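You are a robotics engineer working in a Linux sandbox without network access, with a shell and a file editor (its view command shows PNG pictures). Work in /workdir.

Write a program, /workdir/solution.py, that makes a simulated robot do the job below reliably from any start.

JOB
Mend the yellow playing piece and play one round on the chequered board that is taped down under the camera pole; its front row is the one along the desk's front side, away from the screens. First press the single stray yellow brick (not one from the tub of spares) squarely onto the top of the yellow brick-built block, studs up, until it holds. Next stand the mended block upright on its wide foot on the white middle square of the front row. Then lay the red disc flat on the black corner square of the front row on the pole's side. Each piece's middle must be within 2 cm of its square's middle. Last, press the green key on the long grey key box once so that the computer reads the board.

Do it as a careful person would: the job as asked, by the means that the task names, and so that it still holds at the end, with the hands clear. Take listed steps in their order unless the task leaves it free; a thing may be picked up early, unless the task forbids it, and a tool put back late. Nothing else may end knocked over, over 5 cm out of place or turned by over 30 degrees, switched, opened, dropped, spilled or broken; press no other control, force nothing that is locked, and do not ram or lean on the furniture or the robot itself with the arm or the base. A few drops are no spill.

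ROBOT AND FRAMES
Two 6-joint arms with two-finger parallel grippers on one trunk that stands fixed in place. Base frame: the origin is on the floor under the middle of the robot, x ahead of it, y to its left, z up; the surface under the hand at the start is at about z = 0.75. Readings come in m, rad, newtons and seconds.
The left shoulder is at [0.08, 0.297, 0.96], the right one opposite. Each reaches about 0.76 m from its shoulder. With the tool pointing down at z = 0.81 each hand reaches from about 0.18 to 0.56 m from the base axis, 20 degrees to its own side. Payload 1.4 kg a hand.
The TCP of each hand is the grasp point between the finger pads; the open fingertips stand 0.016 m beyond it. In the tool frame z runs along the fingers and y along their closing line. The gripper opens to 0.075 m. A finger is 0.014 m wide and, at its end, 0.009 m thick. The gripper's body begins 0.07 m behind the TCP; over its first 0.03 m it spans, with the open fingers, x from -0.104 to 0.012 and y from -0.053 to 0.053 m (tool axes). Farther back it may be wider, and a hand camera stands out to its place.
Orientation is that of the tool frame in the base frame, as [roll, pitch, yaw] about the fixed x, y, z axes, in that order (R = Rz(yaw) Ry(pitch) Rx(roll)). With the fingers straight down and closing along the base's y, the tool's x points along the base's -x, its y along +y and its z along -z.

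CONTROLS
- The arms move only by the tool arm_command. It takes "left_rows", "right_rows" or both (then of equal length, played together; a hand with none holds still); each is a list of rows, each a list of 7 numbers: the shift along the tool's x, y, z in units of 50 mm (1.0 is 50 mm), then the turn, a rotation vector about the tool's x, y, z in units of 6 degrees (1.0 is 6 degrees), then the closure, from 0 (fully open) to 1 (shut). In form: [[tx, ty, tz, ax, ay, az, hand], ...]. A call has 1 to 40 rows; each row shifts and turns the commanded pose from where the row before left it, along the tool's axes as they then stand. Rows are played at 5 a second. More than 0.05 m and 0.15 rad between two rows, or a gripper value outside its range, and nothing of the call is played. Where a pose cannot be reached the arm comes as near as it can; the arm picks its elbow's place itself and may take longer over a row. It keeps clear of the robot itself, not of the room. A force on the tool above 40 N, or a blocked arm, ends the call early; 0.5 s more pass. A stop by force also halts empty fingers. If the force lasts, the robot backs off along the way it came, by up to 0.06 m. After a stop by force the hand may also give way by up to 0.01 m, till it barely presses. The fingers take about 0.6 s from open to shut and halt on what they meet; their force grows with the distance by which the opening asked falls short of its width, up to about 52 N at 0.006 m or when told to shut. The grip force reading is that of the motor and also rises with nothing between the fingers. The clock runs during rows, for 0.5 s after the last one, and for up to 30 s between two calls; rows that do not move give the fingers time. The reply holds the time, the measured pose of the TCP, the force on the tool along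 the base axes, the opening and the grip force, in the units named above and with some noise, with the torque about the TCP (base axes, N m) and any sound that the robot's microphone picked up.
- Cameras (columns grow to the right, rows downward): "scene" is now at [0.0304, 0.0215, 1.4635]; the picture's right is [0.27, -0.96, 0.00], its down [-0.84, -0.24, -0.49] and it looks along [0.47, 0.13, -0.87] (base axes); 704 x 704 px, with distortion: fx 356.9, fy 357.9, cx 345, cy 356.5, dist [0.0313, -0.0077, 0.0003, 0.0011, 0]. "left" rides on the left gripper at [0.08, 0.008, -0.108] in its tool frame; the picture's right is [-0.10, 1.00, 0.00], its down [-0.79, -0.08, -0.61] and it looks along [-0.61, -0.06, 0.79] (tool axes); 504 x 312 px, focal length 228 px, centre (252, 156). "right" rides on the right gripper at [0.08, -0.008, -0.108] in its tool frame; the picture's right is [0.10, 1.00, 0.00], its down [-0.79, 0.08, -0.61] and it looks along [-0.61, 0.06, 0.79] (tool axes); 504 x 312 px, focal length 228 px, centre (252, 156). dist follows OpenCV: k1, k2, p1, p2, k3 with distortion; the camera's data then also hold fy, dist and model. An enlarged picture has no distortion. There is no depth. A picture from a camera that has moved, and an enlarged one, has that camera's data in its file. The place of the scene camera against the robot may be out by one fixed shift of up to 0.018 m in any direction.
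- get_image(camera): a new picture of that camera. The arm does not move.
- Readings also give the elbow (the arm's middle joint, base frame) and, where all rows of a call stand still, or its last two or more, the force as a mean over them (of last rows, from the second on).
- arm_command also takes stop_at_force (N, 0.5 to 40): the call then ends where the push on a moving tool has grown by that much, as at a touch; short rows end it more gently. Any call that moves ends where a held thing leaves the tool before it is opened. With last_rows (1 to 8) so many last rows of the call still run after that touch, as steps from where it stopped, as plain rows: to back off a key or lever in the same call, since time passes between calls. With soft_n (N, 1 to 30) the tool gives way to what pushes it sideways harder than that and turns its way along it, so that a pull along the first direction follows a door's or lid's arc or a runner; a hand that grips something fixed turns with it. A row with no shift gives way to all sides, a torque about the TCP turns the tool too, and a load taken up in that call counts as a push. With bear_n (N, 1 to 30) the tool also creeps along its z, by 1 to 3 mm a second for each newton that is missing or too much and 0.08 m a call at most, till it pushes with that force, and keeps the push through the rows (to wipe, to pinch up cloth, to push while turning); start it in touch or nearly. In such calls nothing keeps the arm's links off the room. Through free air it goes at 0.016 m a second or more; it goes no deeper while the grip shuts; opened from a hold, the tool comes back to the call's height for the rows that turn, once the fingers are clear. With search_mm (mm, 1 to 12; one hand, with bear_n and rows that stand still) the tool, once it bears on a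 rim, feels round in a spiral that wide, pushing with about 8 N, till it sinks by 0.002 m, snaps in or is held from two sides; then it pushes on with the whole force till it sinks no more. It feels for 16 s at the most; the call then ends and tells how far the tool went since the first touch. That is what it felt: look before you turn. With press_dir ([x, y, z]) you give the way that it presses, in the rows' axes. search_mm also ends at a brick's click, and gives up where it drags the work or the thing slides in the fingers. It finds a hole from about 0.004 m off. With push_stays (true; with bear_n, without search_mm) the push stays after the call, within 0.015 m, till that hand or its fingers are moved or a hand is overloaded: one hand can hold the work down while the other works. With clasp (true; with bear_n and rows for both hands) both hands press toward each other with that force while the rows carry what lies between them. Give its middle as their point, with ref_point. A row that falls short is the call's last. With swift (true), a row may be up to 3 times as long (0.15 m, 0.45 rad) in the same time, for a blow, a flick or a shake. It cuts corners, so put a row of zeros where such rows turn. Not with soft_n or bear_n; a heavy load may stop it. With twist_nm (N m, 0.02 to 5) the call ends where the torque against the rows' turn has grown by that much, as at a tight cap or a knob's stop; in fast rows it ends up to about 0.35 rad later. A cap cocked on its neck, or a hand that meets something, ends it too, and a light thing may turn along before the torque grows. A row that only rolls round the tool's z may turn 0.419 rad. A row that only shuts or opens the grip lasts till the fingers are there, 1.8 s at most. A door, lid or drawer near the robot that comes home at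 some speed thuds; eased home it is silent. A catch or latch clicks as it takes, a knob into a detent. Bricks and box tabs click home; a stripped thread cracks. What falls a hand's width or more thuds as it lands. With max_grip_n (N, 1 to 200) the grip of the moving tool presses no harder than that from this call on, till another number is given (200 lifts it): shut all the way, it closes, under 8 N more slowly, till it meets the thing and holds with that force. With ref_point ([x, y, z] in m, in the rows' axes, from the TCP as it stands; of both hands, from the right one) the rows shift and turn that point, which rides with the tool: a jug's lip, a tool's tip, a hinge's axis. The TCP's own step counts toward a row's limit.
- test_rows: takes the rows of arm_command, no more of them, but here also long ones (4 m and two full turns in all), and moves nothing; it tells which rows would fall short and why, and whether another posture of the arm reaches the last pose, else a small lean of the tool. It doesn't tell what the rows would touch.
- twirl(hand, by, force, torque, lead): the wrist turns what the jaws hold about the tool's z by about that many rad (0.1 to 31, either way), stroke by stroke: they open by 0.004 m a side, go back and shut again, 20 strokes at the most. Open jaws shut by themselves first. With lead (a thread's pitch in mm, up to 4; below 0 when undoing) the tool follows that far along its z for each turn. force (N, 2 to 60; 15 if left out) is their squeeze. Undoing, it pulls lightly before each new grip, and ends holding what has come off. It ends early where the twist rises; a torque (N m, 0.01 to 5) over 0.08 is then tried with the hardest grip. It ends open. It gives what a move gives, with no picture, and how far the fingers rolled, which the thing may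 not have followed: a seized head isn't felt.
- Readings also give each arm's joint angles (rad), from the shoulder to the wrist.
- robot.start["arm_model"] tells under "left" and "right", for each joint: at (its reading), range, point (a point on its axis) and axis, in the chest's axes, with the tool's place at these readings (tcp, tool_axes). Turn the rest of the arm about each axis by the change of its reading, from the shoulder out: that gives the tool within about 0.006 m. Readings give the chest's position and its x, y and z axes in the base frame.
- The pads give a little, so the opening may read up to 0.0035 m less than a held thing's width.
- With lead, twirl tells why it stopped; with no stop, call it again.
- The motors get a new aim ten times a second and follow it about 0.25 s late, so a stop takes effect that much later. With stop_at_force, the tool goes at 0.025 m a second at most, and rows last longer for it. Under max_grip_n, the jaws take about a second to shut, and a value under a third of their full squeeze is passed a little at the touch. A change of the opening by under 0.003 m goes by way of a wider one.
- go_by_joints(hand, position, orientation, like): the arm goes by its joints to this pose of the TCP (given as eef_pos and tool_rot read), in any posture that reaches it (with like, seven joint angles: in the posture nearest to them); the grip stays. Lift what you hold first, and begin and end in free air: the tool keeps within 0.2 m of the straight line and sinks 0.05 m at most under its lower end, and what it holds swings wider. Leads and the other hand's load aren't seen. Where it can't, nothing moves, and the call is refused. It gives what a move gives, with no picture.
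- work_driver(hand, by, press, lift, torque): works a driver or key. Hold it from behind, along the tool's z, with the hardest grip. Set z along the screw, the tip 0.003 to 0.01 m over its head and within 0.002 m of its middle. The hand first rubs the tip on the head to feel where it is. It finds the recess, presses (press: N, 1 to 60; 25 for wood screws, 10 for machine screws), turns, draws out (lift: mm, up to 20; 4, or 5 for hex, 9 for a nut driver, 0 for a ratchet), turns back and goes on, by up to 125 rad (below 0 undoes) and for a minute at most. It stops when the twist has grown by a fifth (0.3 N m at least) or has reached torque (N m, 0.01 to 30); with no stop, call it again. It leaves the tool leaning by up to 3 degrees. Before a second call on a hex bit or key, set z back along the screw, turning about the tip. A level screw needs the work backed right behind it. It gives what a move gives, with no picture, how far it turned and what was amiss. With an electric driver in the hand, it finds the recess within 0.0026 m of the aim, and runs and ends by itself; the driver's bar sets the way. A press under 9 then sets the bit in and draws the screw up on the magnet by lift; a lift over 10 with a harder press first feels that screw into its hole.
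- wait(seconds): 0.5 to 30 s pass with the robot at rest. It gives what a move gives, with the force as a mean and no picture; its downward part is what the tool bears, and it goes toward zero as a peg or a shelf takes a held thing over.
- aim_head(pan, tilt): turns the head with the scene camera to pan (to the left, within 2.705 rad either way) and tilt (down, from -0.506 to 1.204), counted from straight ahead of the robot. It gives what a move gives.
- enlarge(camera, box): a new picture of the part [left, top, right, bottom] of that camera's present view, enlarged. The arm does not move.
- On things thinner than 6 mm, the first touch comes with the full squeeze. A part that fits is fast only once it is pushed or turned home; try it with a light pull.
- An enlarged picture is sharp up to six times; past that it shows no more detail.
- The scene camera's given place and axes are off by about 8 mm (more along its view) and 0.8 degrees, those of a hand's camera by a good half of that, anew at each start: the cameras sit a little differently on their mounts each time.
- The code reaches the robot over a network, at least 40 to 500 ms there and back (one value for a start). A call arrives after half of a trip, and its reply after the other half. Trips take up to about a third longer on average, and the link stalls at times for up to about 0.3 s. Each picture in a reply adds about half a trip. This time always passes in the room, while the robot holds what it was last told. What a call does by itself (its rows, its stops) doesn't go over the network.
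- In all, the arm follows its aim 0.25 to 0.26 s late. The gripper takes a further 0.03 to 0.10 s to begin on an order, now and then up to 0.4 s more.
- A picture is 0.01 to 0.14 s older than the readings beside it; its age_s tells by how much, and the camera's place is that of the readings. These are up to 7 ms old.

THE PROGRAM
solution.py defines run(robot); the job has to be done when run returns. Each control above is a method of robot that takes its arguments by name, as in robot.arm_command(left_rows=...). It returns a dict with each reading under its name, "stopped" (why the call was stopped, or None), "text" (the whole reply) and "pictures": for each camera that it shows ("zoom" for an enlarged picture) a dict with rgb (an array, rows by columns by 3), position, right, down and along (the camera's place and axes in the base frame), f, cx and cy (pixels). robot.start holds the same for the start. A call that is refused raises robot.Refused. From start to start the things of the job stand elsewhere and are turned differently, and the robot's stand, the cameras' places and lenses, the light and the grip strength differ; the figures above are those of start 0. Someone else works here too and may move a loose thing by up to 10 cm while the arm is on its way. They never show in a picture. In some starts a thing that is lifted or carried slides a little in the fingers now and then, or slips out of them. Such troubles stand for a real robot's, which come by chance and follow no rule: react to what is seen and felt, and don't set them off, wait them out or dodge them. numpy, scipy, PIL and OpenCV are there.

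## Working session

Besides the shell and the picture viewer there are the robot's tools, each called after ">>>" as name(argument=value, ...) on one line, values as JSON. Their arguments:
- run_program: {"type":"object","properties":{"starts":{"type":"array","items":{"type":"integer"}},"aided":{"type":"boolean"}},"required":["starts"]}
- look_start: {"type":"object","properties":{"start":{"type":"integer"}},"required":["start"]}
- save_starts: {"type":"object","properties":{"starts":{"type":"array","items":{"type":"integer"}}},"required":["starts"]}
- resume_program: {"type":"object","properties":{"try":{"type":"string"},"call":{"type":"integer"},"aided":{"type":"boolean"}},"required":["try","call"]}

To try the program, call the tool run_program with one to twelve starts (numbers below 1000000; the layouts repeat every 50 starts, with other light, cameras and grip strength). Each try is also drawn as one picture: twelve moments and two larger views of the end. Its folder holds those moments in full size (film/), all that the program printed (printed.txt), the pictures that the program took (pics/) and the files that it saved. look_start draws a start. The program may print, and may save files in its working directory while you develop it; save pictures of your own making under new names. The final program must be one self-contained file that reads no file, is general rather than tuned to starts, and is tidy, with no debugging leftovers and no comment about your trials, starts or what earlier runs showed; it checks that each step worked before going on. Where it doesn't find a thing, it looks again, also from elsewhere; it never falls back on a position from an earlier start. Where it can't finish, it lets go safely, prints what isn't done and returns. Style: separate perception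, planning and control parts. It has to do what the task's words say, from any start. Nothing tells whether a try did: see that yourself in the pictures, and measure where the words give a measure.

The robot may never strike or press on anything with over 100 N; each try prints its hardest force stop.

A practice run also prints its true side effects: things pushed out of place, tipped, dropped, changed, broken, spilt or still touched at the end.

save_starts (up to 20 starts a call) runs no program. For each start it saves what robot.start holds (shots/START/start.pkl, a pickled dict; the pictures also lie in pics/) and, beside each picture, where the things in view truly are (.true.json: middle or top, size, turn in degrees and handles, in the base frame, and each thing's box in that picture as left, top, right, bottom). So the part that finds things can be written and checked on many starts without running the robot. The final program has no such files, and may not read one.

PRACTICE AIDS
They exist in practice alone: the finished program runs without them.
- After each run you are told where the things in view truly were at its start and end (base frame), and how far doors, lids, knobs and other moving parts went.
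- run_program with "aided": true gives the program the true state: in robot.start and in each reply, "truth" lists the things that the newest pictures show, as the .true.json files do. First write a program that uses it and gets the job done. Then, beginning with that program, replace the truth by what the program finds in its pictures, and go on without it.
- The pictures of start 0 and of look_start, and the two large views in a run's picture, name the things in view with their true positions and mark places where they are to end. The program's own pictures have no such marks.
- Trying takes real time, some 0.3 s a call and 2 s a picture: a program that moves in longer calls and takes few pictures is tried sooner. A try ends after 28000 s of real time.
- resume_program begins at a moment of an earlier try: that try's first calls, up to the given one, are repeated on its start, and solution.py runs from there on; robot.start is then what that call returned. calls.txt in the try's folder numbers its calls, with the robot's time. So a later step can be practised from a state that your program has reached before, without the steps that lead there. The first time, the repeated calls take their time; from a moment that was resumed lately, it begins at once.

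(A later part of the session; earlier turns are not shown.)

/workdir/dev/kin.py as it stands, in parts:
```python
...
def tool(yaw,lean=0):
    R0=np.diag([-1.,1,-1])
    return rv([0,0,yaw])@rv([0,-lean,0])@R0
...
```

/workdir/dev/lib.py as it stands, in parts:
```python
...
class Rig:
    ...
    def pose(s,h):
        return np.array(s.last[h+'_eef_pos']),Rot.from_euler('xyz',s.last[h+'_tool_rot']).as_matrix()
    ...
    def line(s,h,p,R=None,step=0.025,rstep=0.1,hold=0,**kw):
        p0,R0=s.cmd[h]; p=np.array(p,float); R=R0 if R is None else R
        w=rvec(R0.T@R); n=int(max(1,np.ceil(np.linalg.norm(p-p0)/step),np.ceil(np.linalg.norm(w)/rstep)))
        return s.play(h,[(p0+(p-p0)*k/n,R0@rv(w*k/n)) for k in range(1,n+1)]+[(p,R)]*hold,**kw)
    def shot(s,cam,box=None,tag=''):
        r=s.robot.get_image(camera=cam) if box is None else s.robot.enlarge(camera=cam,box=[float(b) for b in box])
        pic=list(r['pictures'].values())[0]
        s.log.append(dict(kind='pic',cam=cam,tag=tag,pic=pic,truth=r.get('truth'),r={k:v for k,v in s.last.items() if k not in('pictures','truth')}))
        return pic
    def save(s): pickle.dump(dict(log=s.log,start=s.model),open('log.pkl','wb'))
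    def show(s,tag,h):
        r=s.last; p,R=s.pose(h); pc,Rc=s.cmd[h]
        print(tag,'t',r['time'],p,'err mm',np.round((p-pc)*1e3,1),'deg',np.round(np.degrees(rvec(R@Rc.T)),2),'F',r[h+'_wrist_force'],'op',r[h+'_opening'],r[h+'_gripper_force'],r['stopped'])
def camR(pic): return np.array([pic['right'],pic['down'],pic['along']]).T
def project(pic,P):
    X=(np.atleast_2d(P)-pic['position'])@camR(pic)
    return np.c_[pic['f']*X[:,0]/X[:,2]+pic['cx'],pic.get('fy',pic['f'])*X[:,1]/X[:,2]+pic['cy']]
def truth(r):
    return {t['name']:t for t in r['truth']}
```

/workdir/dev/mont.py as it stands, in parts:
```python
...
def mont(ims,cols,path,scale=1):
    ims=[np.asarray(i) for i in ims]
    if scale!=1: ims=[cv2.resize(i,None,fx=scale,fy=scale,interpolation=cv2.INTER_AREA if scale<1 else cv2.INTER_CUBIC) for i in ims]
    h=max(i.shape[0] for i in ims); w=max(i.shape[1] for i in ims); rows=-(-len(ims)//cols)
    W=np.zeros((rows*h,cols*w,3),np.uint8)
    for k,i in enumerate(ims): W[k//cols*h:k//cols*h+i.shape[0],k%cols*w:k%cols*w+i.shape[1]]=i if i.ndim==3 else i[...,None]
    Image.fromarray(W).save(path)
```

```bash
cd /workdir/dev; cat > fit.py <<'E'
import cv2; from lib import *
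from scipy.optimize import least_squares
from scipy.ndimage import map_coordinates
class Shape:
    """boxes: (centre, half); studs: base centres"""
    def __init__(s,boxes,studs,r=0.0024,h=0.0018):
        s.parts=[];P=[];T=[]
        sg=np.array([[a,b,c] for a in(-1,1) for b in(-1,1) for c in(-1,1)])
        for c,hf in boxes:
            c=np.array(c);hf=np.array(hf); s.parts.append(c+sg*hf)
            for ax in range(3):
                n=int(2*hf[ax]/0.001)
                for k in sg[sg[:,ax]==1]:
                    for u in np.linspace(-1,1,n+2)[1:-1]:
                        v=k*hf; v[ax]*=u; P.append(c+v); T.append(np.eye(3)[ax])
        a=np.linspace(0,2*np.pi,16,endpoint=False); ring=np.c_[np.cos(a),np.sin(a),0*a]
        for c in studs:
            c=np.array(c); s.parts.append(np.r_[c+r*ring,c+r*ring+[0,0,h]])
            P+=list(c+r*ring+[0,0,h]); T+=list(np.cross(ring,[0,0,1]))
        s.P=np.array(P);s.T=np.array(T)
def brick(L=0.0318,W=0.0158,H=0.0096,**k):
    return Shape([((0,0,H/2),(L/2,W/2,H/2))],[(x,y,H) for x in(-.012,-.004,.004,.012) for y in(-.004,.004)],**k)
def block(L=0.0318,W=0.0158,H=0.0096,n=2,**k):
    X=(-.012,-.004,.004,.012)
    return Shape([((0,0,H/2),(L/2,L/2,H/2)),((0,0,H+n*H/2),(L/2,W/2,n*H/2))],[(x,y,(n+1)*H) for x in X for y in(-.004,.004)]+[(x,y,H) for x in X for y in(-.012,.012)],**k)
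def pix(pic,X): return X[...,:2]/X[...,2:]*[pic['f'],pic.get('fy',pic['f'])]+[pic['cx']-.5,pic['cy']-.5]
def render(pic,shape,R,t,scale=1,m=None):
    h,w=pic['rgb'].shape[:2]
    if m is None: m=np.zeros((int(h*scale),int(w*scale)),np.uint8)
    for p in shape.parts:
        u=(pix(pic,p@R.T+t)+.5)*scale-.5
        cv2.fillConvexPoly(m,cv2.convexHull(np.round(u*16).astype(np.int32)),1,shift=4)
    return m
def yel(rgb):
    a=rgb.astype(np.float32); y=np.minimum(a[...,0],a[...,1]*1.2)-a[...,2]
    return y,(y/(a.max(2)+15)>0.45)&(a[...,1]>0.5*a[...,0])
def samp(g,u): return map_coordinates(g,[u[...,1],u[...,0]],order=1,cval=np.nan)
def refine(pic,shape,R,t,rads=(12,8,5,3,3),swell=None,draw=False):
    g=cv2.GaussianBlur(yel(pic['rgb'])[0],(0,0),0.8); b=0
    for rad in rads:
        m=render(pic,shape,R,t).astype(np.float32)
        u=pix(pic,shape.P@R.T+t); d=pix(pic,(shape.P+shape.T*1e-4)@R.T+t)-u
        ln=np.linalg.norm(d,axis=1); n=np.c_[d[:,1],-d[:,0]]/(ln[:,None]+1e-12)
        a,c=samp(m,u-2*n),samp(m,u+2*n); k=abs(a-c)>0.95; n=n*np.sign(a-c)[:,None]
        P,u,n=shape.P[k],u[k],n[k]
        o=np.arange(-rad,rad+.01,.25); pf=samp(g,u[:,None]+n[:,None]*o[None,:,None]); d=-np.gradient(pf,axis=1)*4
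        ok=np.isfinite(d).all(1); d=np.nan_to_num(d); pf=np.nan_to_num(pf)
        d=d*(pf<0.8*pf.max(1,keepdims=True))**0
        w=np.clip(d-0.5*d.max(1,keepdims=True),0,None); off=(w*o).sum(1)/(w.sum(1)+1e-9); ok&=d.max(1)>8
        tg=u+n*off[:,None]; P,tg,n=P[ok],tg[ok],n[ok]
        def f(y):
            r=((pix(pic,P@(rv(y[3:6])@R).T+t+y[:3])-tg)*n).sum(1)
            return r+(y[6] if swell is None else swell)
        r=least_squares(f,np.r_[np.zeros(6),b],loss='cauchy',f_scale=rad/6,x_scale=[1e-3]*3+[.02]*3+[1]); R=rv(r.x[3:6])@R; t=t+r.x[:3]; b=r.x[6]
    return R,t,dict(res=np.median(abs(r.fun)),rms=np.sqrt(np.mean(np.minimum(r.fun**2,4))),n=len(P),b=b,tg=tg,r=r.fun)
def guess(pic,shape,mask,depth,top=1):
    Rc=camR(pic); sc=0.25; ms=cv2.resize(mask.astype(np.float32),None,fx=sc,fy=sc,interpolation=cv2.INTER_AREA)
    ys,xs=np.nonzero(mask); c=np.array([xs.mean(),ys.mean()]); out=[]
    for yaw in np.radians(np.arange(0,180,6)):
        R=Rc.T@rv([0,0,yaw]); t=np.r_[(c-[pic['cx'],pic['cy']])/pic['f'],1]*depth
        for it in range(3):
            m=render(pic,shape,R,t,sc); M=cv2.moments(m)
            if M['m00']==0: break
            cc=(np.array([M['m10'],M['m01']])/M['m00']+.5)/sc-.5
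            t[:2]+=(c-cc)/pic['f']*t[2]
            if it: t*=np.sqrt(M['m00']/ms.sum())
        m=render(pic,shape,R,t,sc); out.append((np.minimum(m,ms).sum()/np.maximum(m,ms).sum(),R,t))
    out.sort(key=lambda a:-a[0]); return out[:top]
def overlay(pic,shape,R,t):
    im=pic['rgb'].copy()
    for u in pix(pic,shape.P@R.T+t): cv2.circle(im,tuple(np.round(u*16).astype(int)),8,(0,120,255),-1,cv2.LINE_AA,4)
    return im
if __name__=='__main__':
    from mont import mont
    D=pickle.load(open('../runs/004_start0/log.pkl','rb')); L=D['log']; S=brick(); ims=[]
    for l in L:
        if l['kind']=='pic' and l['tag']=='fine':
            pic=l['pic']; (s,R,t),=guess(pic,S,yel(pic['rgb'])[1],0.17); 
            for sw in (None,0):
                R,t,i=refine(pic,S,R,t,swell=sw)
                Rw=camR(pic)@R; tw=camR(pic)@t+pic['position']
                print('%.2f'%s,np.round(tw*1e3,1),np.round(np.degrees([-Rw[1,2],Rw[0,2],np.arctan2(Rw[1,0],Rw[0,0])]),1),'res %.2f rms %.2f n %d b %.2f'%(i['res'],i['rms'],i['n'],i['b']),end=' | ')
            print()
            ims.append(overlay(pic,S,R,t))
    mont(ims[:2],2,'m1.png',2)
E
time python3 fit.py
```

```text
0.94 [264.2 225.7 755.4] [-1.7 -4.9 91. ] res 0.11 rms 0.24 n 116 b -0.75 | 0.94 [264.9 225.6 754.2] [-1.9 -6.6 91. ] res 0.12 rms 0.23 n 113 b 0.00 | 
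0.94 [263.6 225.9 756. ] [-1.7 -3.6 91. ] res 0.11 rms 0.23 n 114 b -1.16 | 0.94 [264.7 225.7 754.2] [-1.7 -6.5 91. ] res 0.11 rms 0.25 n 113 b 0.00 | 
0.93 [263.3 226.3 755.8] [-1.7 -2.8 91.2] res 0.13 rms 0.19 n 113 b -1.36 | 0.93 [264.6 226.1 753.8] [-1.9 -6.1 91.1] res 0.12 rms 0.26 n 114 b 0.00 | 
0.94 [263.8 226.2 755.7] [-1.7 -3.2 91.2] res 0.12 rms 0.20 n 112 b -1.24 | 0.94 [264.9 226.1 753.9] [-1.7 -6.4 91.2] res 0.14 rms 0.29 n 115 b 0.00 | 
0.94 [263.5 225.7 756.2] [-1.9 -3.2 91. ] res 0.10 rms 0.21 n 114 b -1.30 | 0.94 [264.7 225.5 754.3] [-1.9 -6.7 90.9] res 0.09 rms 0.24 n 113 b 0.00 | 
0.94 [263.5 225.5 756.7] [-1.4 -3.1 91.2] res 0.09 rms 0.29 n 117 b -1.49 | 0.94 [265.  225.3 754.5] [-1.6 -7.2 91. ] res 0.11 rms 0.28 n 116 b 0.00 | 
0.93 [263.3 225.3 757.1] [-1.4 -3.5 91.2] res 0.12 rms 0.38 n 121 b -1.49 | 0.93 [264.8 225.1 754.8] [-1.6 -7.5 91.1] res 0.11 rms 0.26 n 115 b 0.00 | 
0.94 [263.6 225.8 757.2] [-0.  -5.6 91.8] res 0.16 rms 0.41 n 134 b -1.19 | 0.94 [264.8 225.6 755.2] [ 0.2 -8.5 91.9] res 0.17 rms 0.45 n 134 b 0.00 | 
0.93 [262.7 225.8 757.9] [-0.2 -4.3 91.8] res 0.16 rms 0.38 n 134 b -1.58 | 0.93 [264.5 225.6 755.3] [ 0.1 -8.6 91.9] res 0.19 rms 0.45 n 134 b 0.00 | 
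0.93 [263.2 225.9 757.3] [-0.1 -5.2 91.8] res 0.18 rms 0.40 n 135 b -1.36 | 0.93 [264.7 225.7 755.1] [ 0.1 -8.8 91.9] res 0.14 rms 0.43 n 134 b 0.00 | 
0.93 [263.2 225.9 757.5] [-0.1 -4.7 91.8] res 0.20 rms 0.40 n 134 b -1.53 | 0.93 [264.9 225.6 755. ] [ 0.2 -8.6 91.9] res 0.19 rms 0.46 n 134 b 0.00 | 
0.94 [263.3 226.1 757.3] [ 0.1 -4.8 91.9] res 0.16 rms 0.42 n 134 b -1.40 | 0.94 [264.7 226.  755. ] [ 0.4 -8.2 92. ] res 0.16 rms 0.45 n 134 b 0.00 | 
0.93 [263.4 226.7 757.1] [-1.4 -2.9 91.4] res 0.12 rms 0.28 n 120 b -1.55 | 0.93 [265.  226.4 754.6] [-1.9 -7.2 91.1] res 0.10 rms 0.24 n 114 b 0.00 | 
0.93 [263.4 227.2 757.6] [-0.2 -3.6 91.9] res 0.17 rms 0.33 n 134 b -1.71 | 0.93 [265.1 226.9 754.9] [ 0.1 -8.  92. ] res 0.17 rms 0.43 n 134 b 0.00 | 
0.93 [263.6 227.3 757.3] [-0.7 -3.5 91.6] res 0.15 rms 0.27 n 134 b -1.65 | 0.93 [265.2 227.  754.7] [-0.6 -7.8 91.6] res 0.18 rms 0.34 n 134 b 0.00 | 
0.94 [263.3 226.4 757.3] [-0.8 -3.2 91.5] res 0.16 rms 0.25 n 134 b -1.69 | 0.94 [265.  226.2 754.7] [-0.7 -7.7 91.5] res 0.16 rms 0.34 n 134 b 0.00 | 
0.94 [262.9 225.8 757.5] [-0.6 -3.4 91.4] res 0.15 rms 0.24 n 134 b -1.66 | 0.94 [264.6 225.5 754.9] [-0.6 -7.7 91.4] res 0.16 rms 0.33 n 134 b 0.00 | 
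0.93 [263.1 225.5 757.5] [-0.2 -4.2 91.7] res 0.18 rms 0.34 n 134 b -1.59 | 0.93 [264.7 225.3 755. ] [ 0.  -8.1 91.7] res 0.15 rms 0.40 n 134 b 0.00 | 
0.94 [263.1 225.6 756.9] [ 0.3 -4.8 91.9] res 0.17 rms 0.44 n 134 b -1.29 | 0.94 [264.4 225.5 754.8] [ 0.5 -7.9 92. ] res 0.18 rms 0.49 n 134 b 0.00 | 
0.93 [263.1 225.1 756.5] [-2.  -3.1 90.9] res 0.11 rms 0.19 n 112 b -1.39 | 0.93 [264.4 225.  754.4] [-1.9 -7.2 90.9] res 0.13 rms 0.26 n 113 b 0.00 | 
0.93 [263.  224.9 756.4] [-2.  -3.4 90.9] res 0.09 rms 0.19 n 113 b -1.32 | 0.93 [264.3 224.8 754.4] [-1.8 -7.2 90.9] res 0.10 rms 0.24 n 112 b 0.00 | 
0.93 [263.4 225.5 756.2] [-2.1 -3.5 91. ] res 0.10 rms 0.19 n 113 b -1.31 | 0.93 [264.7 225.4 754.3] [-1.8 -7.3 91. ] res 0.11 rms 0.24 n 112 b 0.00 | 
0.93 [263.4 226.2 756.5] [-2.  -3.  91.1] res 0.11 rms 0.20 n 113 b -1.40 | 0.93 [264.8 226.  754.4] [-2.  -7.1 91. ] res 0.12 rms 0.22 n 112 b 0.00 | 
0.94 [263.7 226.5 756.6] [-1.7 -3.  91.2] res 0.11 rms 0.16 n 112 b -1.46 | 0.94 [265.1 226.4 754.3] [-1.7 -7.1 91.2] res 0.12 rms 0.23 n 113 b 0.00 | 
0.93 [263.3 226.5 756.6] [-1.5 -3.7 91.3] res 0.11 rms 0.24 n 115 b -1.29 | 0.93 [264.6 226.3 754.6] [-1.5 -7.3 91.3] res 0.13 rms 0.25 n 114 b 0.00 | 
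0.93 [263.  226.2 757.3] [-1.9 -2.2 91.1] res 0.12 rms 0.21 n 114 b -1.60 | 0.93 [264.6 226.  754.9] [-1.9 -7.2 91.1] res 0.12 rms 0.26 n 113 b 0.00 | 
0.94 [263.4 226.4 757.1] [-1.8 -3.1 91.2] res 0.12 rms 0.24 n 115 b -1.43 | 0.94 [265.  226.2 754.8] [-2.  -7.1 91. ] res 0.12 rms 0.26 n 114 b 0.00 | 
0.93 [264.  226.2 756.6] [-1.9 -2.9 91.2] res 0.11 rms 0.22 n 115 b -1.41 | 0.93 [265.5 226.  754.4] [-1.9 -7.2 91.1] res 0.12 rms 0.25 n 113 b 0.00 | 
0.93 [264.2 226.4 756.4] [-1.8 -3.9 91.2] res 0.09 rms 0.24 n 115 b -1.20 | 0.93 [265.5 226.2 754.5] [-2.  -7.2 91.1] res 0.12 rms 0.28 n 114 b 0.00 | 
0.94 [263.8 226.4 756.4] [-1.9 -3.5 91.1] res 0.11 rms 0.19 n 113 b -1.33 | 0.94 [265.2 226.2 754.2] [-2.2 -7.1 91. ] res 0.10 rms 0.24 n 113 b 0.00 | 
0.93 [264.2 226.3 755.7] [-1.9 -3.5 91.1] res 0.11 rms 0.18 n 112 b -1.31 | 0.93 [265.5 226.2 753.7] [-1.8 -7.2 91.1] res 0.12 rms 0.26 n 113 b 0.00 | 
0.94 [263.8 226.2 756.4] [-1.7 -3.3 91.2] res 0.12 rms 0.23 n 114 b -1.44 | 0.94 [265.2 226.1 754.2] [-1.7 -7.2 91.1] res 0.11 rms 0.27 n 114 b 0.00 | 
0.94 [263.2 225.9 756. ] [-1.9 -2.7 91. ] res 0.11 rms 0.22 n 113 b -1.52 | 0.94 [264.6 225.8 753.8] [-1.9 -7.1 91. ] res 0.11 rms 0.26 n 113 b 0.00 | 
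0.94 [263.3 226.5 756.6] [-2.  -2.9 91.1] res 0.09 rms 0.20 n 113 b -1.52 | 0.94 [264.8 226.3 754.3] [-2.1 -7.1 91. ] res 0.11 rms 0.25 n 113 b 0.00 | 
0.94 [263.  226.5 756.7] [-1.9 -3.  91.1] res 0.11 rms 0.25 n 115 b -1.47 | 0.94 [264.5 226.4 754.5] [-1.9 -7.2 91.1] res 0.12 rms 0.26 n 113 b 0.00 | 
0.93 [263.1 226.5 756.6] [-1.7 -3.  91.1] res 0.11 rms 0.21 n 114 b -1.49 | 0.93 [264.5 226.3 754.4] [-2.  -7.3 91. ] res 0.12 rms 0.24 n 113 b 0.00 | 
real	0m12.196s
user	0m11.821s
sys	0m0.426s
```

View /workdir/dev/m1.png

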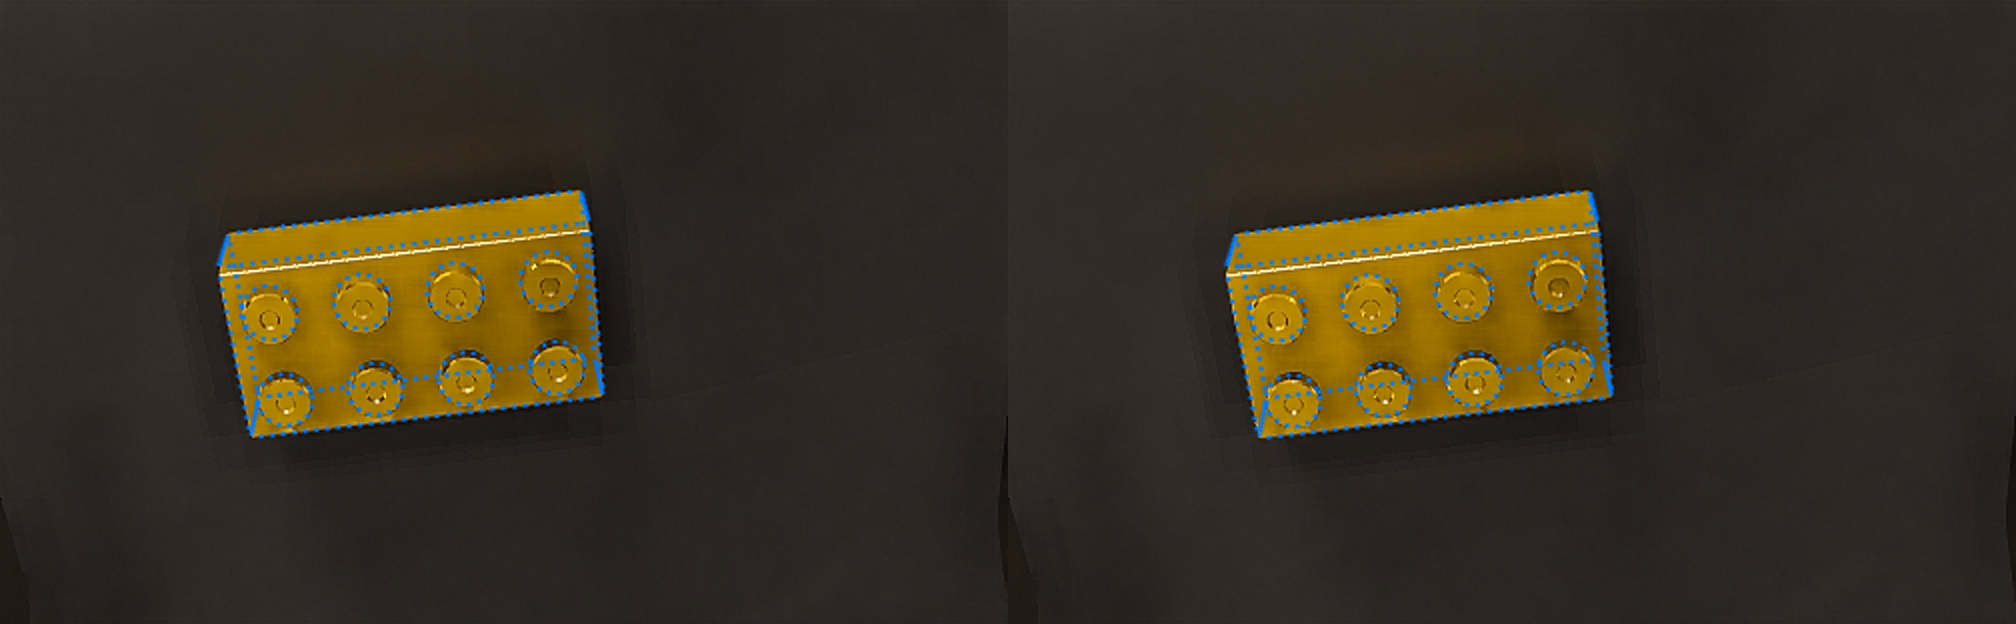

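```bash
cd /workdir/dev; cat > an3.py <<'E'
import pickle,cv2; from lib import *; from mont import mont
ims=[]
for i in range(0,40,3):
  s=pickle.load(open(f'../shots/{i}/start.pkl','rb'))
  for h in('left','right'):
    pic=s['pictures'][h]; R=Rot.from_euler('xyz',s[h+'_tool_rot']).as_matrix(); p=np.array(s[h+'_eef_pos'])
    print(i,h,pic['f'],pic['cx'],pic['cy'],R.T@(pic['position']-p),R.T@pic['along'],R.T@pic['right'],s[h+'_opening'],pic.get('dist'))
    for sg in(-1,1):
        u=project(pic,p+R@[0,sg*0.0375,0.016])[0]
        c=cv2.getRectSubPix(pic['rgb'],(49,49),tuple(u-.5)); c=cv2.resize(c,None,fx=4,fy=4,interpolation=cv2.INTER_CUBIC); cv2.circle(c,(98,98),2,(255,0,0),-1); ims.append(c)
mont(ims,8,'m1.png')
E
python3 an3.py
```

```text
0 left 227.8 252.0 156.0 [ 0.0802  0.0071 -0.1078] [-0.6091 -0.0595  0.7909] [-0.0976  0.9952 -0.0004] 0.0749 None
0 right 227.8 252.0 156.0 [ 0.0795 -0.0077 -0.1083] [-0.6095  0.0596  0.7906] [0.0979 0.9953 0.0004] 0.0749 None
3 left 227.8 252.0 156.0 [ 0.0795  0.0083 -0.1079] [-0.6085 -0.0606  0.7912] [-0.098   0.9952  0.0008] 0.075 None
3 right 227.8 252.0 156.0 [ 0.0798 -0.008  -0.1081] [-0.609   0.0598  0.7909] [ 0.0972  0.9953 -0.0004] 0.0751 None
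6 left 227.8 252.0 156.0 [ 0.08    0.0076 -0.1078] [-0.609  -0.0604  0.791 ] [-0.0976  0.9953  0.0008] 0.0749 None
6 right 227.8 252.0 156.0 [ 0.0796 -0.0078 -0.1084] [-0.609   0.0597  0.7909] [ 0.0973  0.9952 -0.0001] 0.0747 None
9 left 227.8 252.0 156.0 [ 0.0804  0.0077 -0.1077] [-0.6097 -0.0604  0.7903] [-0.0976  0.9953  0.0007] 0.0749 None
9 right 227.8 252.0 156.0 [ 0.0796 -0.0079 -0.1082] [-0.6094  0.0592  0.7906] [ 0.0957  0.9954 -0.0006] 0.075 None
12 left 227.8 252.0 156.0 [ 0.0806  0.0075 -0.1075] [-0.61   -0.0602  0.7901] [-0.0973  0.9953  0.0009] 0.0749 None
12 right 227.8 252.0 156.0 [ 0.0798 -0.0077 -0.1081] [-0.6091  0.0586  0.7909] [0.0967 0.9953 0.0007] 0.0751 None
15 left 227.8 252.0 156.0 [ 0.0808  0.0077 -0.1076] [-0.6101 -0.0595  0.7901] [-0.0984  0.9952 -0.0011] 0.075 None
15 right 227.8 252.0 156.0 [ 0.0793 -0.0081 -0.1081] [-0.6091  0.061   0.7907] [ 0.0969  0.9953 -0.0021] 0.0749 None
18 left 227.8 252.0 156.0 [ 0.0797  0.0085 -0.1076] [-0.6101 -0.0606  0.79  ] [-0.0968  0.9953  0.0015] 0.075 None
18 right 227.8 252.0 156.0 [ 0.08   -0.008  -0.1082] [-0.6103  0.0593  0.7899] [0.0981 0.9952 0.0012] 0.0749 None
21 left 227.8 252.0 156.0 [ 0.0801  0.0085 -0.1078] [-0.6092 -0.0587  0.7908] [-0.0976  0.9952 -0.0014] 0.0751 None
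21 right 227.8 252.0 156.0 [ 0.0799 -0.008  -0.1084] [-0.6087  0.0605  0.791 ] [ 0.0965  0.9953 -0.0018] 0.0751 None
24 left 227.8 252.0 156.0 [ 0.0801  0.0075 -0.1077] [-0.6087 -0.0599  0.7911] [-0.0985  0.9951 -0.0004] 0.075 None
24 right 227.8 252.0 156.0 [ 0.0771 -0.0075 -0.1046] [-0.6092  0.0601  0.7907] [ 0.097   0.9953 -0.0008] 0.0753 None
27 left 227.8 252.0 156.0 [ 0.0806  0.0081 -0.1078] [-0.6094 -0.0586  0.7906] [-0.0968  0.9953 -0.0008] 0.0748 None
27 right 227.8 252.0 156.0 [ 0.0801 -0.0082 -0.1081] [-0.6095  0.0607  0.7905] [ 0.0983  0.9952 -0.0006] 0.0749 None
30 left 227.8 252.0 156.0 [ 0.0807  0.0079 -0.1079] [-0.61   -0.0595  0.7901] [-0.0978  0.9953 -0.0006] 0.0749 None
30 right 227.8 252.0 156.0 [ 0.0796 -0.008  -0.1083] [-0.6084  0.0595  0.7913] [ 0.0965  0.9953 -0.0006] 0.075 None
33 left 227.8 252.0 156.0 [ 0.0806  0.0078 -0.1076] [-0.6102 -0.0602  0.79  ] [-0.0989  0.9952 -0.0006] 0.0749 None
33 right 227.8 252.0 156.0 [ 0.0795 -0.0078 -0.1081] [-0.6096  0.06    0.7905] [ 0.0976  0.9951 -0.0003] 0.0748 None
36 left 227.8 252.0 156.0 [ 0.0799  0.0069 -0.1075] [-0.6091 -0.0597  0.7907] [-0.0958  0.9954  0.0012] 0.0751 None
36 right 227.8 252.0 156.0 [ 0.0797 -0.0074 -0.1083] [-0.6077  0.0599  0.7919] [0.0996 0.9951 0.0012] 0.075 None
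39 left 227.8 252.0 156.0 [ 0.0799  0.007  -0.1076] [-0.6095 -0.0587  0.7906] [-0.098   0.9951 -0.0016] 0.0751 None
39 right 227.8 252.0 156.0 [ 0.0797 -0.0077 -0.1081] [-0.6089  0.0606  0.791 ] [ 0.0977  0.9952 -0.0012] 0.0751 None
```

View /workdir/dev/m1.png

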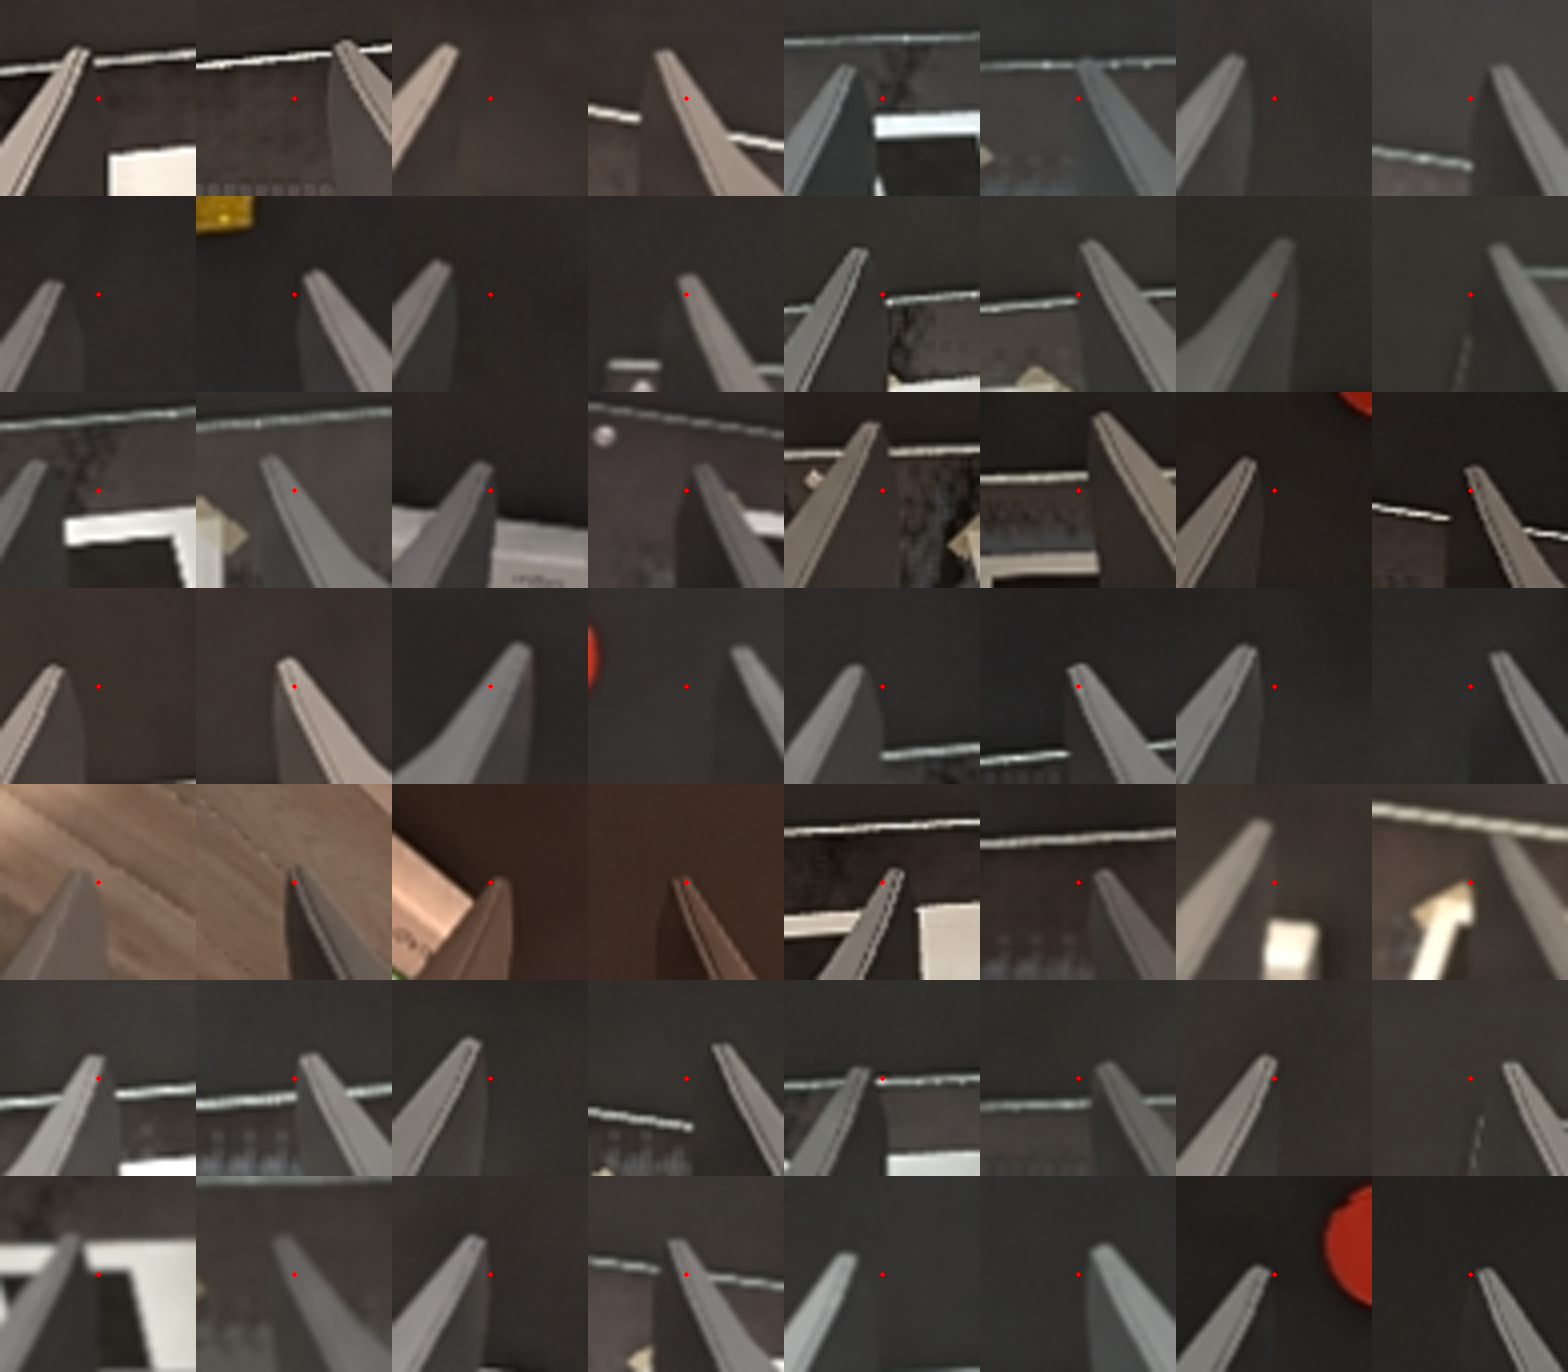

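```bash
cd /workdir; cat > dev/exp.py <<'E'
from fit import *
TIP=np.array([0.006,0.0385,0.016])
def toolcam(g,h,pic):
    p,R=g.pose(h); return R.T@(pic['position']-p),R.T@camR(pic)
def find_tips(a,b,exp):
    d=cv2.GaussianBlur(a['rgb'].astype(np.float32)-b['rgb'].astype(np.float32),(0,0),1.0); d=np.abs(d.mean(2)); out=[]; k=a['f']/227.8
    for u in exp:
        x0,x1=int(max(0,u[0]-22*k)),int(u[0]+22*k); y0,y1=int(max(0,u[1]-20*k)),int(u[1]+25*k)
        w=d[y0:y1,x0:x1]; thr=0.3*np.percentile(w,97)
        n,lab,st,_=cv2.connectedComponentsWithStats((w>thr).astype(np.uint8)); i=1+np.argmax(st[1:,4]); ys,xs=np.nonzero(lab==i)
        top=ys<=ys.min()+1.0*k; out.append([xs[top].mean()+x0,ys.min()+y0-0.5])
    return np.array(out)
def calibrate(g,h):
    box=[152,75,352,199]
    p,R=g.cmd[h]; g.line(h,p,grip=1,hold=2); b=g.shot(h,box,'tipshut'); g.line(h,p,grip=0,hold=2); a=g.shot(h,box,'tipopen')
    c,Rc=toolcam(g,h,a); T=np.array([TIP*[1,-1,1],TIP]); tips=find_tips(a,b,pix(a,(T-c)@Rc))
    r=least_squares(lambda d:(pix(a,(T-c-d)@Rc)-tips).ravel(),np.zeros(3)); print('tips',tips,'d',r.x,r.fun)
    g.mount=getattr(g,'mount',{}); g.mount[h]=(c+r.x,Rc)
def cam(g,h):
    p,R=g.pose(h); c,Rc=g.mount[h]; return p+R@c,R@Rc
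def zoom_at(g,h,P,span,tag):
    c,Rc=cam(g,h); X=(np.array(P)-c)@Rc; u=227.8*X[:2]/X[2]+[252,156]; hh=max(26,227.8*span/2/X[2]); w=hh*504/312
    u=np.clip(u,[w,hh],[504-w,312-hh]); pic=g.shot(h,[u[0]-w,u[1]-hh,u[0]+w,u[1]+hh],tag)
    pic['position']=c; pic['right'],pic['down'],pic['along']=Rc.T; return pic
def blob(pic,P):
    m=cv2.morphologyEx(yel(pic['rgb'])[1].astype(np.uint8),cv2.MORPH_CLOSE,np.ones((5,5),np.uint8)); n,lab,st,ce=cv2.connectedComponentsWithStats(m)
    u=project(pic,P)[0]; i=min((i for i in range(1,n) if st[i,4]>300),key=lambda i:np.linalg.norm(ce[i]-u)); return lab==i
def locate(g,h,shape,P,span,tag):
    pic=zoom_at(g,h,P,span,tag); d=np.linalg.norm(P-pic['position'])
    (s,R,t),=guess(pic,shape,blob(pic,P),d); R,t,i=refine(pic,shape,R,t,swell=-1.3)
    Rw=camR(pic)@R; tw=camR(pic)@t+pic['position']; print(tag,'iou %.2f'%s,tw,ang(Rw),'rms %.2f'%i['rms']); return tw,Rw
def ang(Rw): return np.round(np.degrees([-Rw[1,2],Rw[0,2],np.arctan2(Rw[1,0],Rw[0,0])]),1)
def settle(g,h,p,R,n=3,tol=0.001):
    g.line(h,p,R,hold=1)
    for i in range(n):
        pm,Rm=g.pose(h)
        if np.linalg.norm(p-pm)<tol: break
        pc,Rc=g.cmd[h]; g.line(h,pc+(p-pm),R@Rm.T@Rc)
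        g.show(' settle',h); print('    miss',np.round((g.pose(h)[0]-p)*1e3,1))
def nearest_flip(R,Rref):
    a=R@np.diag([-1.,-1,1]); return R if np.trace(R.T@Rref)>np.trace(a.T@Rref) else a
DOWN=np.diag([-1.,1,-1])
E
cat > solution.py <<'E'
import sys; sys.path.insert(0,'/workdir/dev')
from exp import *
def run(robot):
    g=Rig(robot); T=truth(robot.start); h='left'
    g.line('right',[0.25,-0.35,0.95],tool(0))
    b=np.array(T['top brick']['centre']); k=np.array(T['middle brick']['centre'])
    R=tool(np.radians(-90))
    g.line(h,[b[0],b[1]-0.0,0.92],R,hold=1); calibrate(g,h)
    SB=brick(); SK=block()
    g.line(h,[b[0],b[1],0.83],R,hold=1)
    t,Rb=locate(g,h,SB,b,0.07,'brick')
    for z in(0.045,0.035):
        Rg=nearest_flip(Rb@DOWN,R); settle(g,h,t+Rb@[0,0,z],Rg)
        t,Rb=locate(g,h,SB,t+[0,0,.005],0.04,'brick')
    Rg=nearest_flip(Rb@DOWN,R); g.line(h,g.cmd[h][0],grip=0.55,hold=1)
    settle(g,h,t+Rb@[0,0,0.024],Rg)
    p,Rc=g.cmd[h]; g.line(h,p-[0,0,0.02],step=0.002,stop_at_force=4); g.show('touch',h); print(g.last['text'][:300]); print('tcp above base',Rb.T@(g.pose(h)[0]-t))
    zoom_at(g,h,t+[0,0,.005],0.035,'touch')
    g.line(h,g.cmd[h][0]+[0,0,0.001],hold=1); g.show('up',h)
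    g.line(h,g.cmd[h][0],grip=1,hold=3); g.show('shut',h)
    zoom_at(g,h,t+[0,0,.005],0.035,'gripped')
    g.line(h,g.cmd[h][0]+[0,0,0.06],hold=1); g.show('lift',h)
    p,Rt=g.pose(h); th,Rh=locate(g,h,SB,p+Rt@[0,0,0.011],0.035,'held'); th=Rt.T@(th-p); Rh=Rt.T@Rh; print('in hand',th,ang(DOWN@Rh))
    R=nearest_flip(tool(np.radians(T['middle brick']['yaw'])),tool(np.radians(-40)))
    g.line(h,k+[0,0,0.075]+R@[-0.01,0,0],R,hold=1)
    tk,Rk=locate(g,h,SK,k-[0,0,0.01],0.08,'block')
    for gap in(0.04,0.025,0.015,0.008,0.004):
        Rg=nearest_flip(Rk@Rh.T,R); settle(g,h,tk+Rk@[0,0,0.0288+gap]-Rg@th,Rg)
        zoom_at(g,h,tk+[0,0,0.025],0.06,'hover'); print(gap,g.pose(h))
    g.save()
E
```

```text
(no output)
```

>>> run_program(starts=[0], aided=true)

```text
start 0: the program ran to its end; ended at 42 s after 45 calls; force stops 0; side effects: none; picture: runs/005_start0/film.png
truly, at the start (base frame, m): middle brick middle [0.296, 0.117, 0.774], turned 129.0 degrees; block middle [0.302, 0.122, 0.755], turned 129.0 degrees; front centre square top [0.479, 0.163, 0.753], turned -90.0 degrees; disc middle [0.254, 0.031, 0.753], turned -83.0 degrees; front right square top [0.479, 0.105, 0.753], turned -90.0 degrees; read key middle [0.499, -0.144, 0.782], slid to -0.0 (shut 0.0, open 0.002); top brick middle [0.27, 0.23, 0.755], turned -90.0 degrees; lower brick middle [0.296, 0.117, 0.764], turned 129.0 degrees; foot brick middle [0.29, 0.112, 0.755], turned 129.0 degrees; hint key middle [0.499, -0.178, 0.781], slid to -0.0 (shut 0.0, open 0.002); new key middle [0.499, -0.212, 0.781], slid to -0.0 (shut 0.0, open 0.002); key box middle [0.495, -0.22, 0.765], turned -90.0 degrees; save key middle [0.499, -0.246, 0.781], slid to -0.0 (shut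 0.0, open 0.002); level dial middle [0.497, -0.29, 0.788], turned to 0.0 degrees (shut 0.0, open 70.0); white wire middle [0.5, 0.5, 0.754]; camera shutter middle [0.523, 0.141, 1.225], slid to 0.022 (shut 0.0, open 0.022)
truly, at the end (base frame, m): middle brick middle [0.296, 0.117, 0.774], turned 129.0 degrees; block middle [0.302, 0.122, 0.755], turned 129.0 degrees; front centre square top [0.479, 0.163, 0.753], turned -90.0 degrees; disc middle [0.254, 0.031, 0.753], turned -83.0 degrees; front right square top [0.479, 0.105, 0.753], turned -90.0 degrees; read key middle [0.499, -0.144, 0.782], slid to -0.0 (shut 0.0, open 0.002); lower brick middle [0.296, 0.117, 0.764], turned 129.0 degrees; foot brick middle [0.29, 0.112, 0.755], turned 129.0 degrees; top brick middle [0.27, 0.23, 0.755], turned -90.0 degrees; level dial middle [0.497, -0.29, 0.788], turned to 0.0 degrees (shut 0.0, open 70.0); save key middle [0.499, -0.246, 0.781], slid to -0.0 (shut 0.0, open 0.002); new key middle [0.499, -0.212, 0.781], slid to -0.0 (shut 0.0, open 0.002); key box middle [0.495, -0.22, 0.765], turned -90.0 degrees; hint key middle [0.499, -0.178, 0.781], slid to -0.0 (shut 0.0, open 0.002); piece tray middle [0.525, -0.435, 0.761], turned -90.0 degrees; kitchen scale tare button middle [0.434, -0.675, 0.769], slid to -0.0 (shut 0.0, open 0.002)
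truly, parts that move: read key slides from 0 (shut) to 2 (open) mm: -0 at the start, -0 to -0 on the way, -0 at the end; hint key slides from 0 (shut) to 2 (open) mm: -0 at the start, -0 to -0 on the way, -0 at the end; new key slides from 0 (shut) to 2 (open) mm: -0 at the start, -0 to -0 on the way, -0 at the end; save key slides from 0 (shut) to 2 (open) mm: -0 at the start, -0 to -0 on the way, -0 at the end; level dial turns from 0 (shut) to 70 (open) degrees: 0 at the start, 0 to 0 on the way, 0 at the end; camera shutter slides from 0 (shut) to 22 (open) mm: 22 at the start, 22 to 22 on the way, 22 at the end; kitchen scale tare button slides from 0 (shut) to 2 (open) mm: -0 at the start, -0 to -0 on the way, -0 at the end
 0.1297 0.9059] err mm [ 1.   0.9 -2.2] deg [ 0.76 -0.01 -0.16] F [0.2, -0.8, -1.0] op 0.0 39.1 None
    miss [-0.1  0.5 -1. ]
 settle t 29.9 [0.2787 0.1286 0.9078] err mm [ 0.6  0.3 -1.3] deg [ 0.51  0.07 -0.21] F [1.2, -2.0, -0.7] op 0.0 39.0 None
    miss [-0.4 -0.6  0.9]
 settle t 30.7 [0.2788 0.1288 0.9077] err mm [ 0.3 -0.1 -0.5] deg [ 0.25  0.15 -0.26] F [1.0, -1.8, -0.3] op 0.0 39.0 None
    miss [-0.3 -0.4  0.8]
0.04 (array([0.2788, 0.1288, 0.9077]), array([[-0.6458,  0.7578,  0.0933],
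       [ 0.7434,  0.6519, -0.1495],
       [-0.1741, -0.0272, -0.9844]]))
 settle t 32.5 [0.2791 0.1283 0.8905] err mm [ 0.8 -1.3  3.7] deg [-0.64 -0.4  -0.21] F [1.4, 0.7, 3.5] op 0.0 39.0 None
    miss [-0.5  0.1 -1.4]
 settle t 33.2 [0.2779 0.1299 0.8887] err mm [-1.   0.4  0.5] deg [-0.29  0.21 -0.14] F [-2.6, 2.7, 0.0] op 0.0 39.2 None
    miss [-1.7  1.7 -3.2]
 settle t 34.0 [0.28   0.1282 0.8913] err mm [-0.6  0.4 -0.2] deg [ 0.02  0.25 -0.19] F [2.8, -1.2, 0.0] op 0.0 39.4 None
    miss [ 0.4 -0.  -0.6]
0.025 (array([0.28  , 0.1282, 0.8913]), array([[-0.6458,  0.7577,  0.0939],
       [ 0.745 ,  0.6523, -0.1398],
       [-0.1672, -0.0203, -0.9857]]))
 settle t 35.8 [0.2797 0.1287 0.8807] err mm [1.8 0.3 2.4] deg [-0.13 -0.55  0.15] F [-2.9, 2.7, 1.6] op 0.0 38.8 None
    miss [-0.2  1.1 -1.2]
 settle t 36.5 [0.2792 0.1284 0.8806] err mm [1.1 1.1 1.1] deg [-0.03 -0.54  0.1 ] F [-0.9, 1.1, 0.2] op 0.0 39.5 None
    miss [-0.7  0.8 -1.3]
 settle t 37.3 [0.2792 0.129  0.8805] err mm [ 0.3  2.6 -0.4] deg [ 0.02 -0.28  0.17] F [-3.9, 2.1, -0.4] op 0.0 38.8 None
    miss [-0.7  1.4 -1.4]
0.015 (array([0.2792, 0.129 , 0.8805]), array([[-0.6479,  0.7563,  0.0905],
       [ 0.7429,  0.6537, -0.1442],
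       [-0.1682, -0.0262, -0.9854]]))
 settle t 39.1 [0.2804 0.1268 0.8752] err mm [ 2.  -0.7  3.6] deg [-0.48 -0.41  0.09] F [-0.1, 0.9, 1.2] op 0.0 39.8 None
    miss [ 0.2 -0.3  0.2]
0.008 (array([0.2804, 0.1268, 0.8752]), array([[-0.6454,  0.7576,  0.0975],
       [ 0.743 ,  0.6523, -0.1498],
       [-0.1771, -0.0242, -0.9839]]))
 settle t 40.9 [0.2818 0.126  0.8726] err mm [ 2.3 -0.5  4.1] deg [-0.43 -0.37 -0.02] F [-0.6, 0.0, 2.5] op 0.0 39.3 None
    miss [ 1.5 -0.8  1.6]
 settle t 41.6 [0.2805 0.1266 0.8706] err mm [ 2.5 -0.8  3.8] deg [-0.49 -0.35 -0.1 ] F [-0.4, 1.6, 2.3] op 0.0 39.3 None
    miss [ 0.2 -0.2 -0.4]
0.004 (array([0.2805, 0.1266, 0.8706]), array([[-0.6452,  0.7582,  0.0941],
       [ 0.7443,  0.6516, -0.1461],
       [-0.1721, -0.0242, -0.9848]]))
```

```bash
cd /workdir; cut -c1-220 runs/005_start0/printed.txt | head -50; cat > dev/v.py <<'E'
import pickle,sys; from mont import *
L=pickle.load(open(sys.argv[1]+'/log.pkl','rb'))['log']
P=[l for l in L if l['kind']=='pic']
sel=sys.argv[2].split(',') if len(sys.argv)>2 and sys.argv[2] else None
ims=[]
for k,l in enumerate(P):
    if sel is None or l['tag'] in sel:
        im=l['pic']['rgb'].copy()
        if im.shape[0]>312: im=cv2.resize(im,(312,312),interpolation=cv2.INTER_AREA)
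        cv2.putText(im,'%d %s'%(k,l['tag']),(4,16),0,0.55,(0,255,255),1); ims.append(im)
mont(ims,int(sys.argv[3]) if len(sys.argv)>3 else 4,'/workdir/dev/m1.png',float(sys.argv[4]) if len(sys.argv)>4 else 0.8)
E
cd dev; python3 v.py ../runs/005_start0
```

```text
tips [[ 99.2727 135.5   ]
 [366.8365  67.5   ]] d [ 0.0022  0.0055 -0.0214] [ -1.9696 -22.3589   1.9141  21.7293]
brick iou 0.96 [0.2785 0.2287 0.7827] [ 5.8 -0.2 90.5] rms 0.43
brick iou 0.97 [0.2764 0.2231 0.7764] [-5.  -1.4 91.1] rms 0.38
brick iou 0.96 [0.2781 0.2323 0.7808] [ 0.1 -0.2 90.6] rms 0.33
touch t 20.1 [0.2798 0.2318 0.7874] err mm [ 1.8 -0.5  2.6] deg [-0.38 -0.11 -0.05] F [-0.6, 0.7, 1.7] op 0.0341 0.1 None
time: 20.1
left_eef_pos: [0.2798, 0.2318, 0.7874]
left_tool_rot: [3.136, 0.005, 1.581]
left_wrist_force: [-0.6, 0.7, 1.7]
left_moment: [0.01, 0.04, 0.02]
left_opening: 0.0341
left_gripper_force: 0.1
left_joint angles: [0.469, 0.225, 0.0, 2.435, 0.475, 1.569, -1.091]
left_elbow: [0.1309, 0.265, 1.215
tcp above base [-0.0006 -0.0017  0.0066]
up t 21.2 [0.2796 0.2317 0.7874] err mm [ 1.6 -0.6  1.6] deg [-0.38  0.01 -0.05] F [0.0, 0.8, 0.7] op 0.0341 0.1 None
shut t 22.7 [0.2795 0.2316 0.7874] err mm [ 1.5 -0.7  1.6] deg [-0.27  0.01 -0.17] F [0.3, 0.9, 0.7] op 0.0 38.9 None
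lift t 24.1 [0.2756 0.2336 0.8418] err mm [-2.4  1.3 -4. ] deg [ 0.13  0.88 -0.05] F [0.9, 0.6, -1.6] op 0.0 39.2 None
held iou 0.95 [0.2795 0.2275 0.7806] [ 6.   0.5 89.7] rms 0.43
in hand [-0.0064  0.0045  0.0611] [  0.2   5.8 179.2]
block iou 0.96 [0.2947 0.114  0.7791] [ -3.8  -1.9 130. ] rms 0.35
 settle t 29.1 [0.279  0.1297 0.9059] err mm [ 1.   0.9 -2.2] deg [ 0.76 -0.01 -0.16] F [0.2, -0.8, -1.0] op 0.0 39.1 None
    miss [-0.1  0.5 -1. ]
 settle t 29.9 [0.2787 0.1286 0.9078] err mm [ 0.6  0.3 -1.3] deg [ 0.51  0.07 -0.21] F [1.2, -2.0, -0.7] op 0.0 39.0 None
    miss [-0.4 -0.6  0.9]
 settle t 30.7 [0.2788 0.1288 0.9077] err mm [ 0.3 -0.1 -0.5] deg [ 0.25  0.15 -0.26] F [1.0, -1.8, -0.3] op 0.0 39.0 None
    miss [-0.3 -0.4  0.8]
0.04 (array([0.2788, 0.1288, 0.9077]), array([[-0.6458,  0.7578,  0.0933],
       [ 0.7434,  0.6519, -0.1495],
       [-0.1741, -0.0272, -0.9844]]))
 settle t 32.5 [0.2791 0.1283 0.8905] err mm [ 0.8 -1.3  3.7] deg [-0.64 -0.4  -0.21] F [1.4, 0.7, 3.5] op 0.0 39.0 None
    miss [-0.5  0.1 -1.4]
 settle t 33.2 [0.2779 0.1299 0.8887] err mm [-1.   0.4  0.5] deg [-0.29  0.21 -0.14] F [-2.6, 2.7, 0.0] op 0.0 39.2 None
    miss [-1.7  1.7 -3.2]
 settle t 34.0 [0.28   0.1282 0.8913] err mm [-0.6  0.4 -0.2] deg [ 0.02  0.25 -0.19] F [2.8, -1.2, 0.0] op 0.0 39.4 None
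    miss [ 0.4 -0.  -0.6]
0.025 (array([0.28  , 0.1282, 0.8913]), array([[-0.6458,  0.7577,  0.0939],
       [ 0.745 ,  0.6523, -0.1398],
       [-0.1672, -0.0203, -0.9857]]))
 settle t 35.8 [0.2797 0.1287 0.8807] err mm [1.8 0.3 2.4] deg [-0.13 -0.55  0.15] F [-2.9, 2.7, 1.6] op 0.0 38.8 None
    miss [-0.2  1.1 -1.2]
 settle t 36.5 [0.2792 0.1284 0.8806] err mm [1.1 1.1 1.1] deg [-0.03 -0.54  0.1 ] F [-0.9, 1.1, 0.2] op 0.0 39.5 None
    miss [-0.7  0.8 -1.3]
 settle t 37.3 [0.2792 0.129  0.8805] err mm [ 0.3  2.6 -0.4] deg [ 0.02 -0.28  0.17] F [-3.9, 2.1, -0.4] op 0.0 38.8 None
    miss [-0.7  1.4 -1.4]
0.015 (array([0.2792, 0.129 , 0.8805]), array([[-0.6479,  0.7563,  0.0905],
       [ 0.7429,  0.6537, -0.1442],
       [-0.1682, -0.0262, -0.9854]]))
 settle t 39.1 [0.2804 0.1268 0.8752] err mm [ 2.  -0.7  3.6] deg [-0.48 -0.41  0.09] F [-0.1, 0.9, 1.2] op 0.0 39.8 None
```

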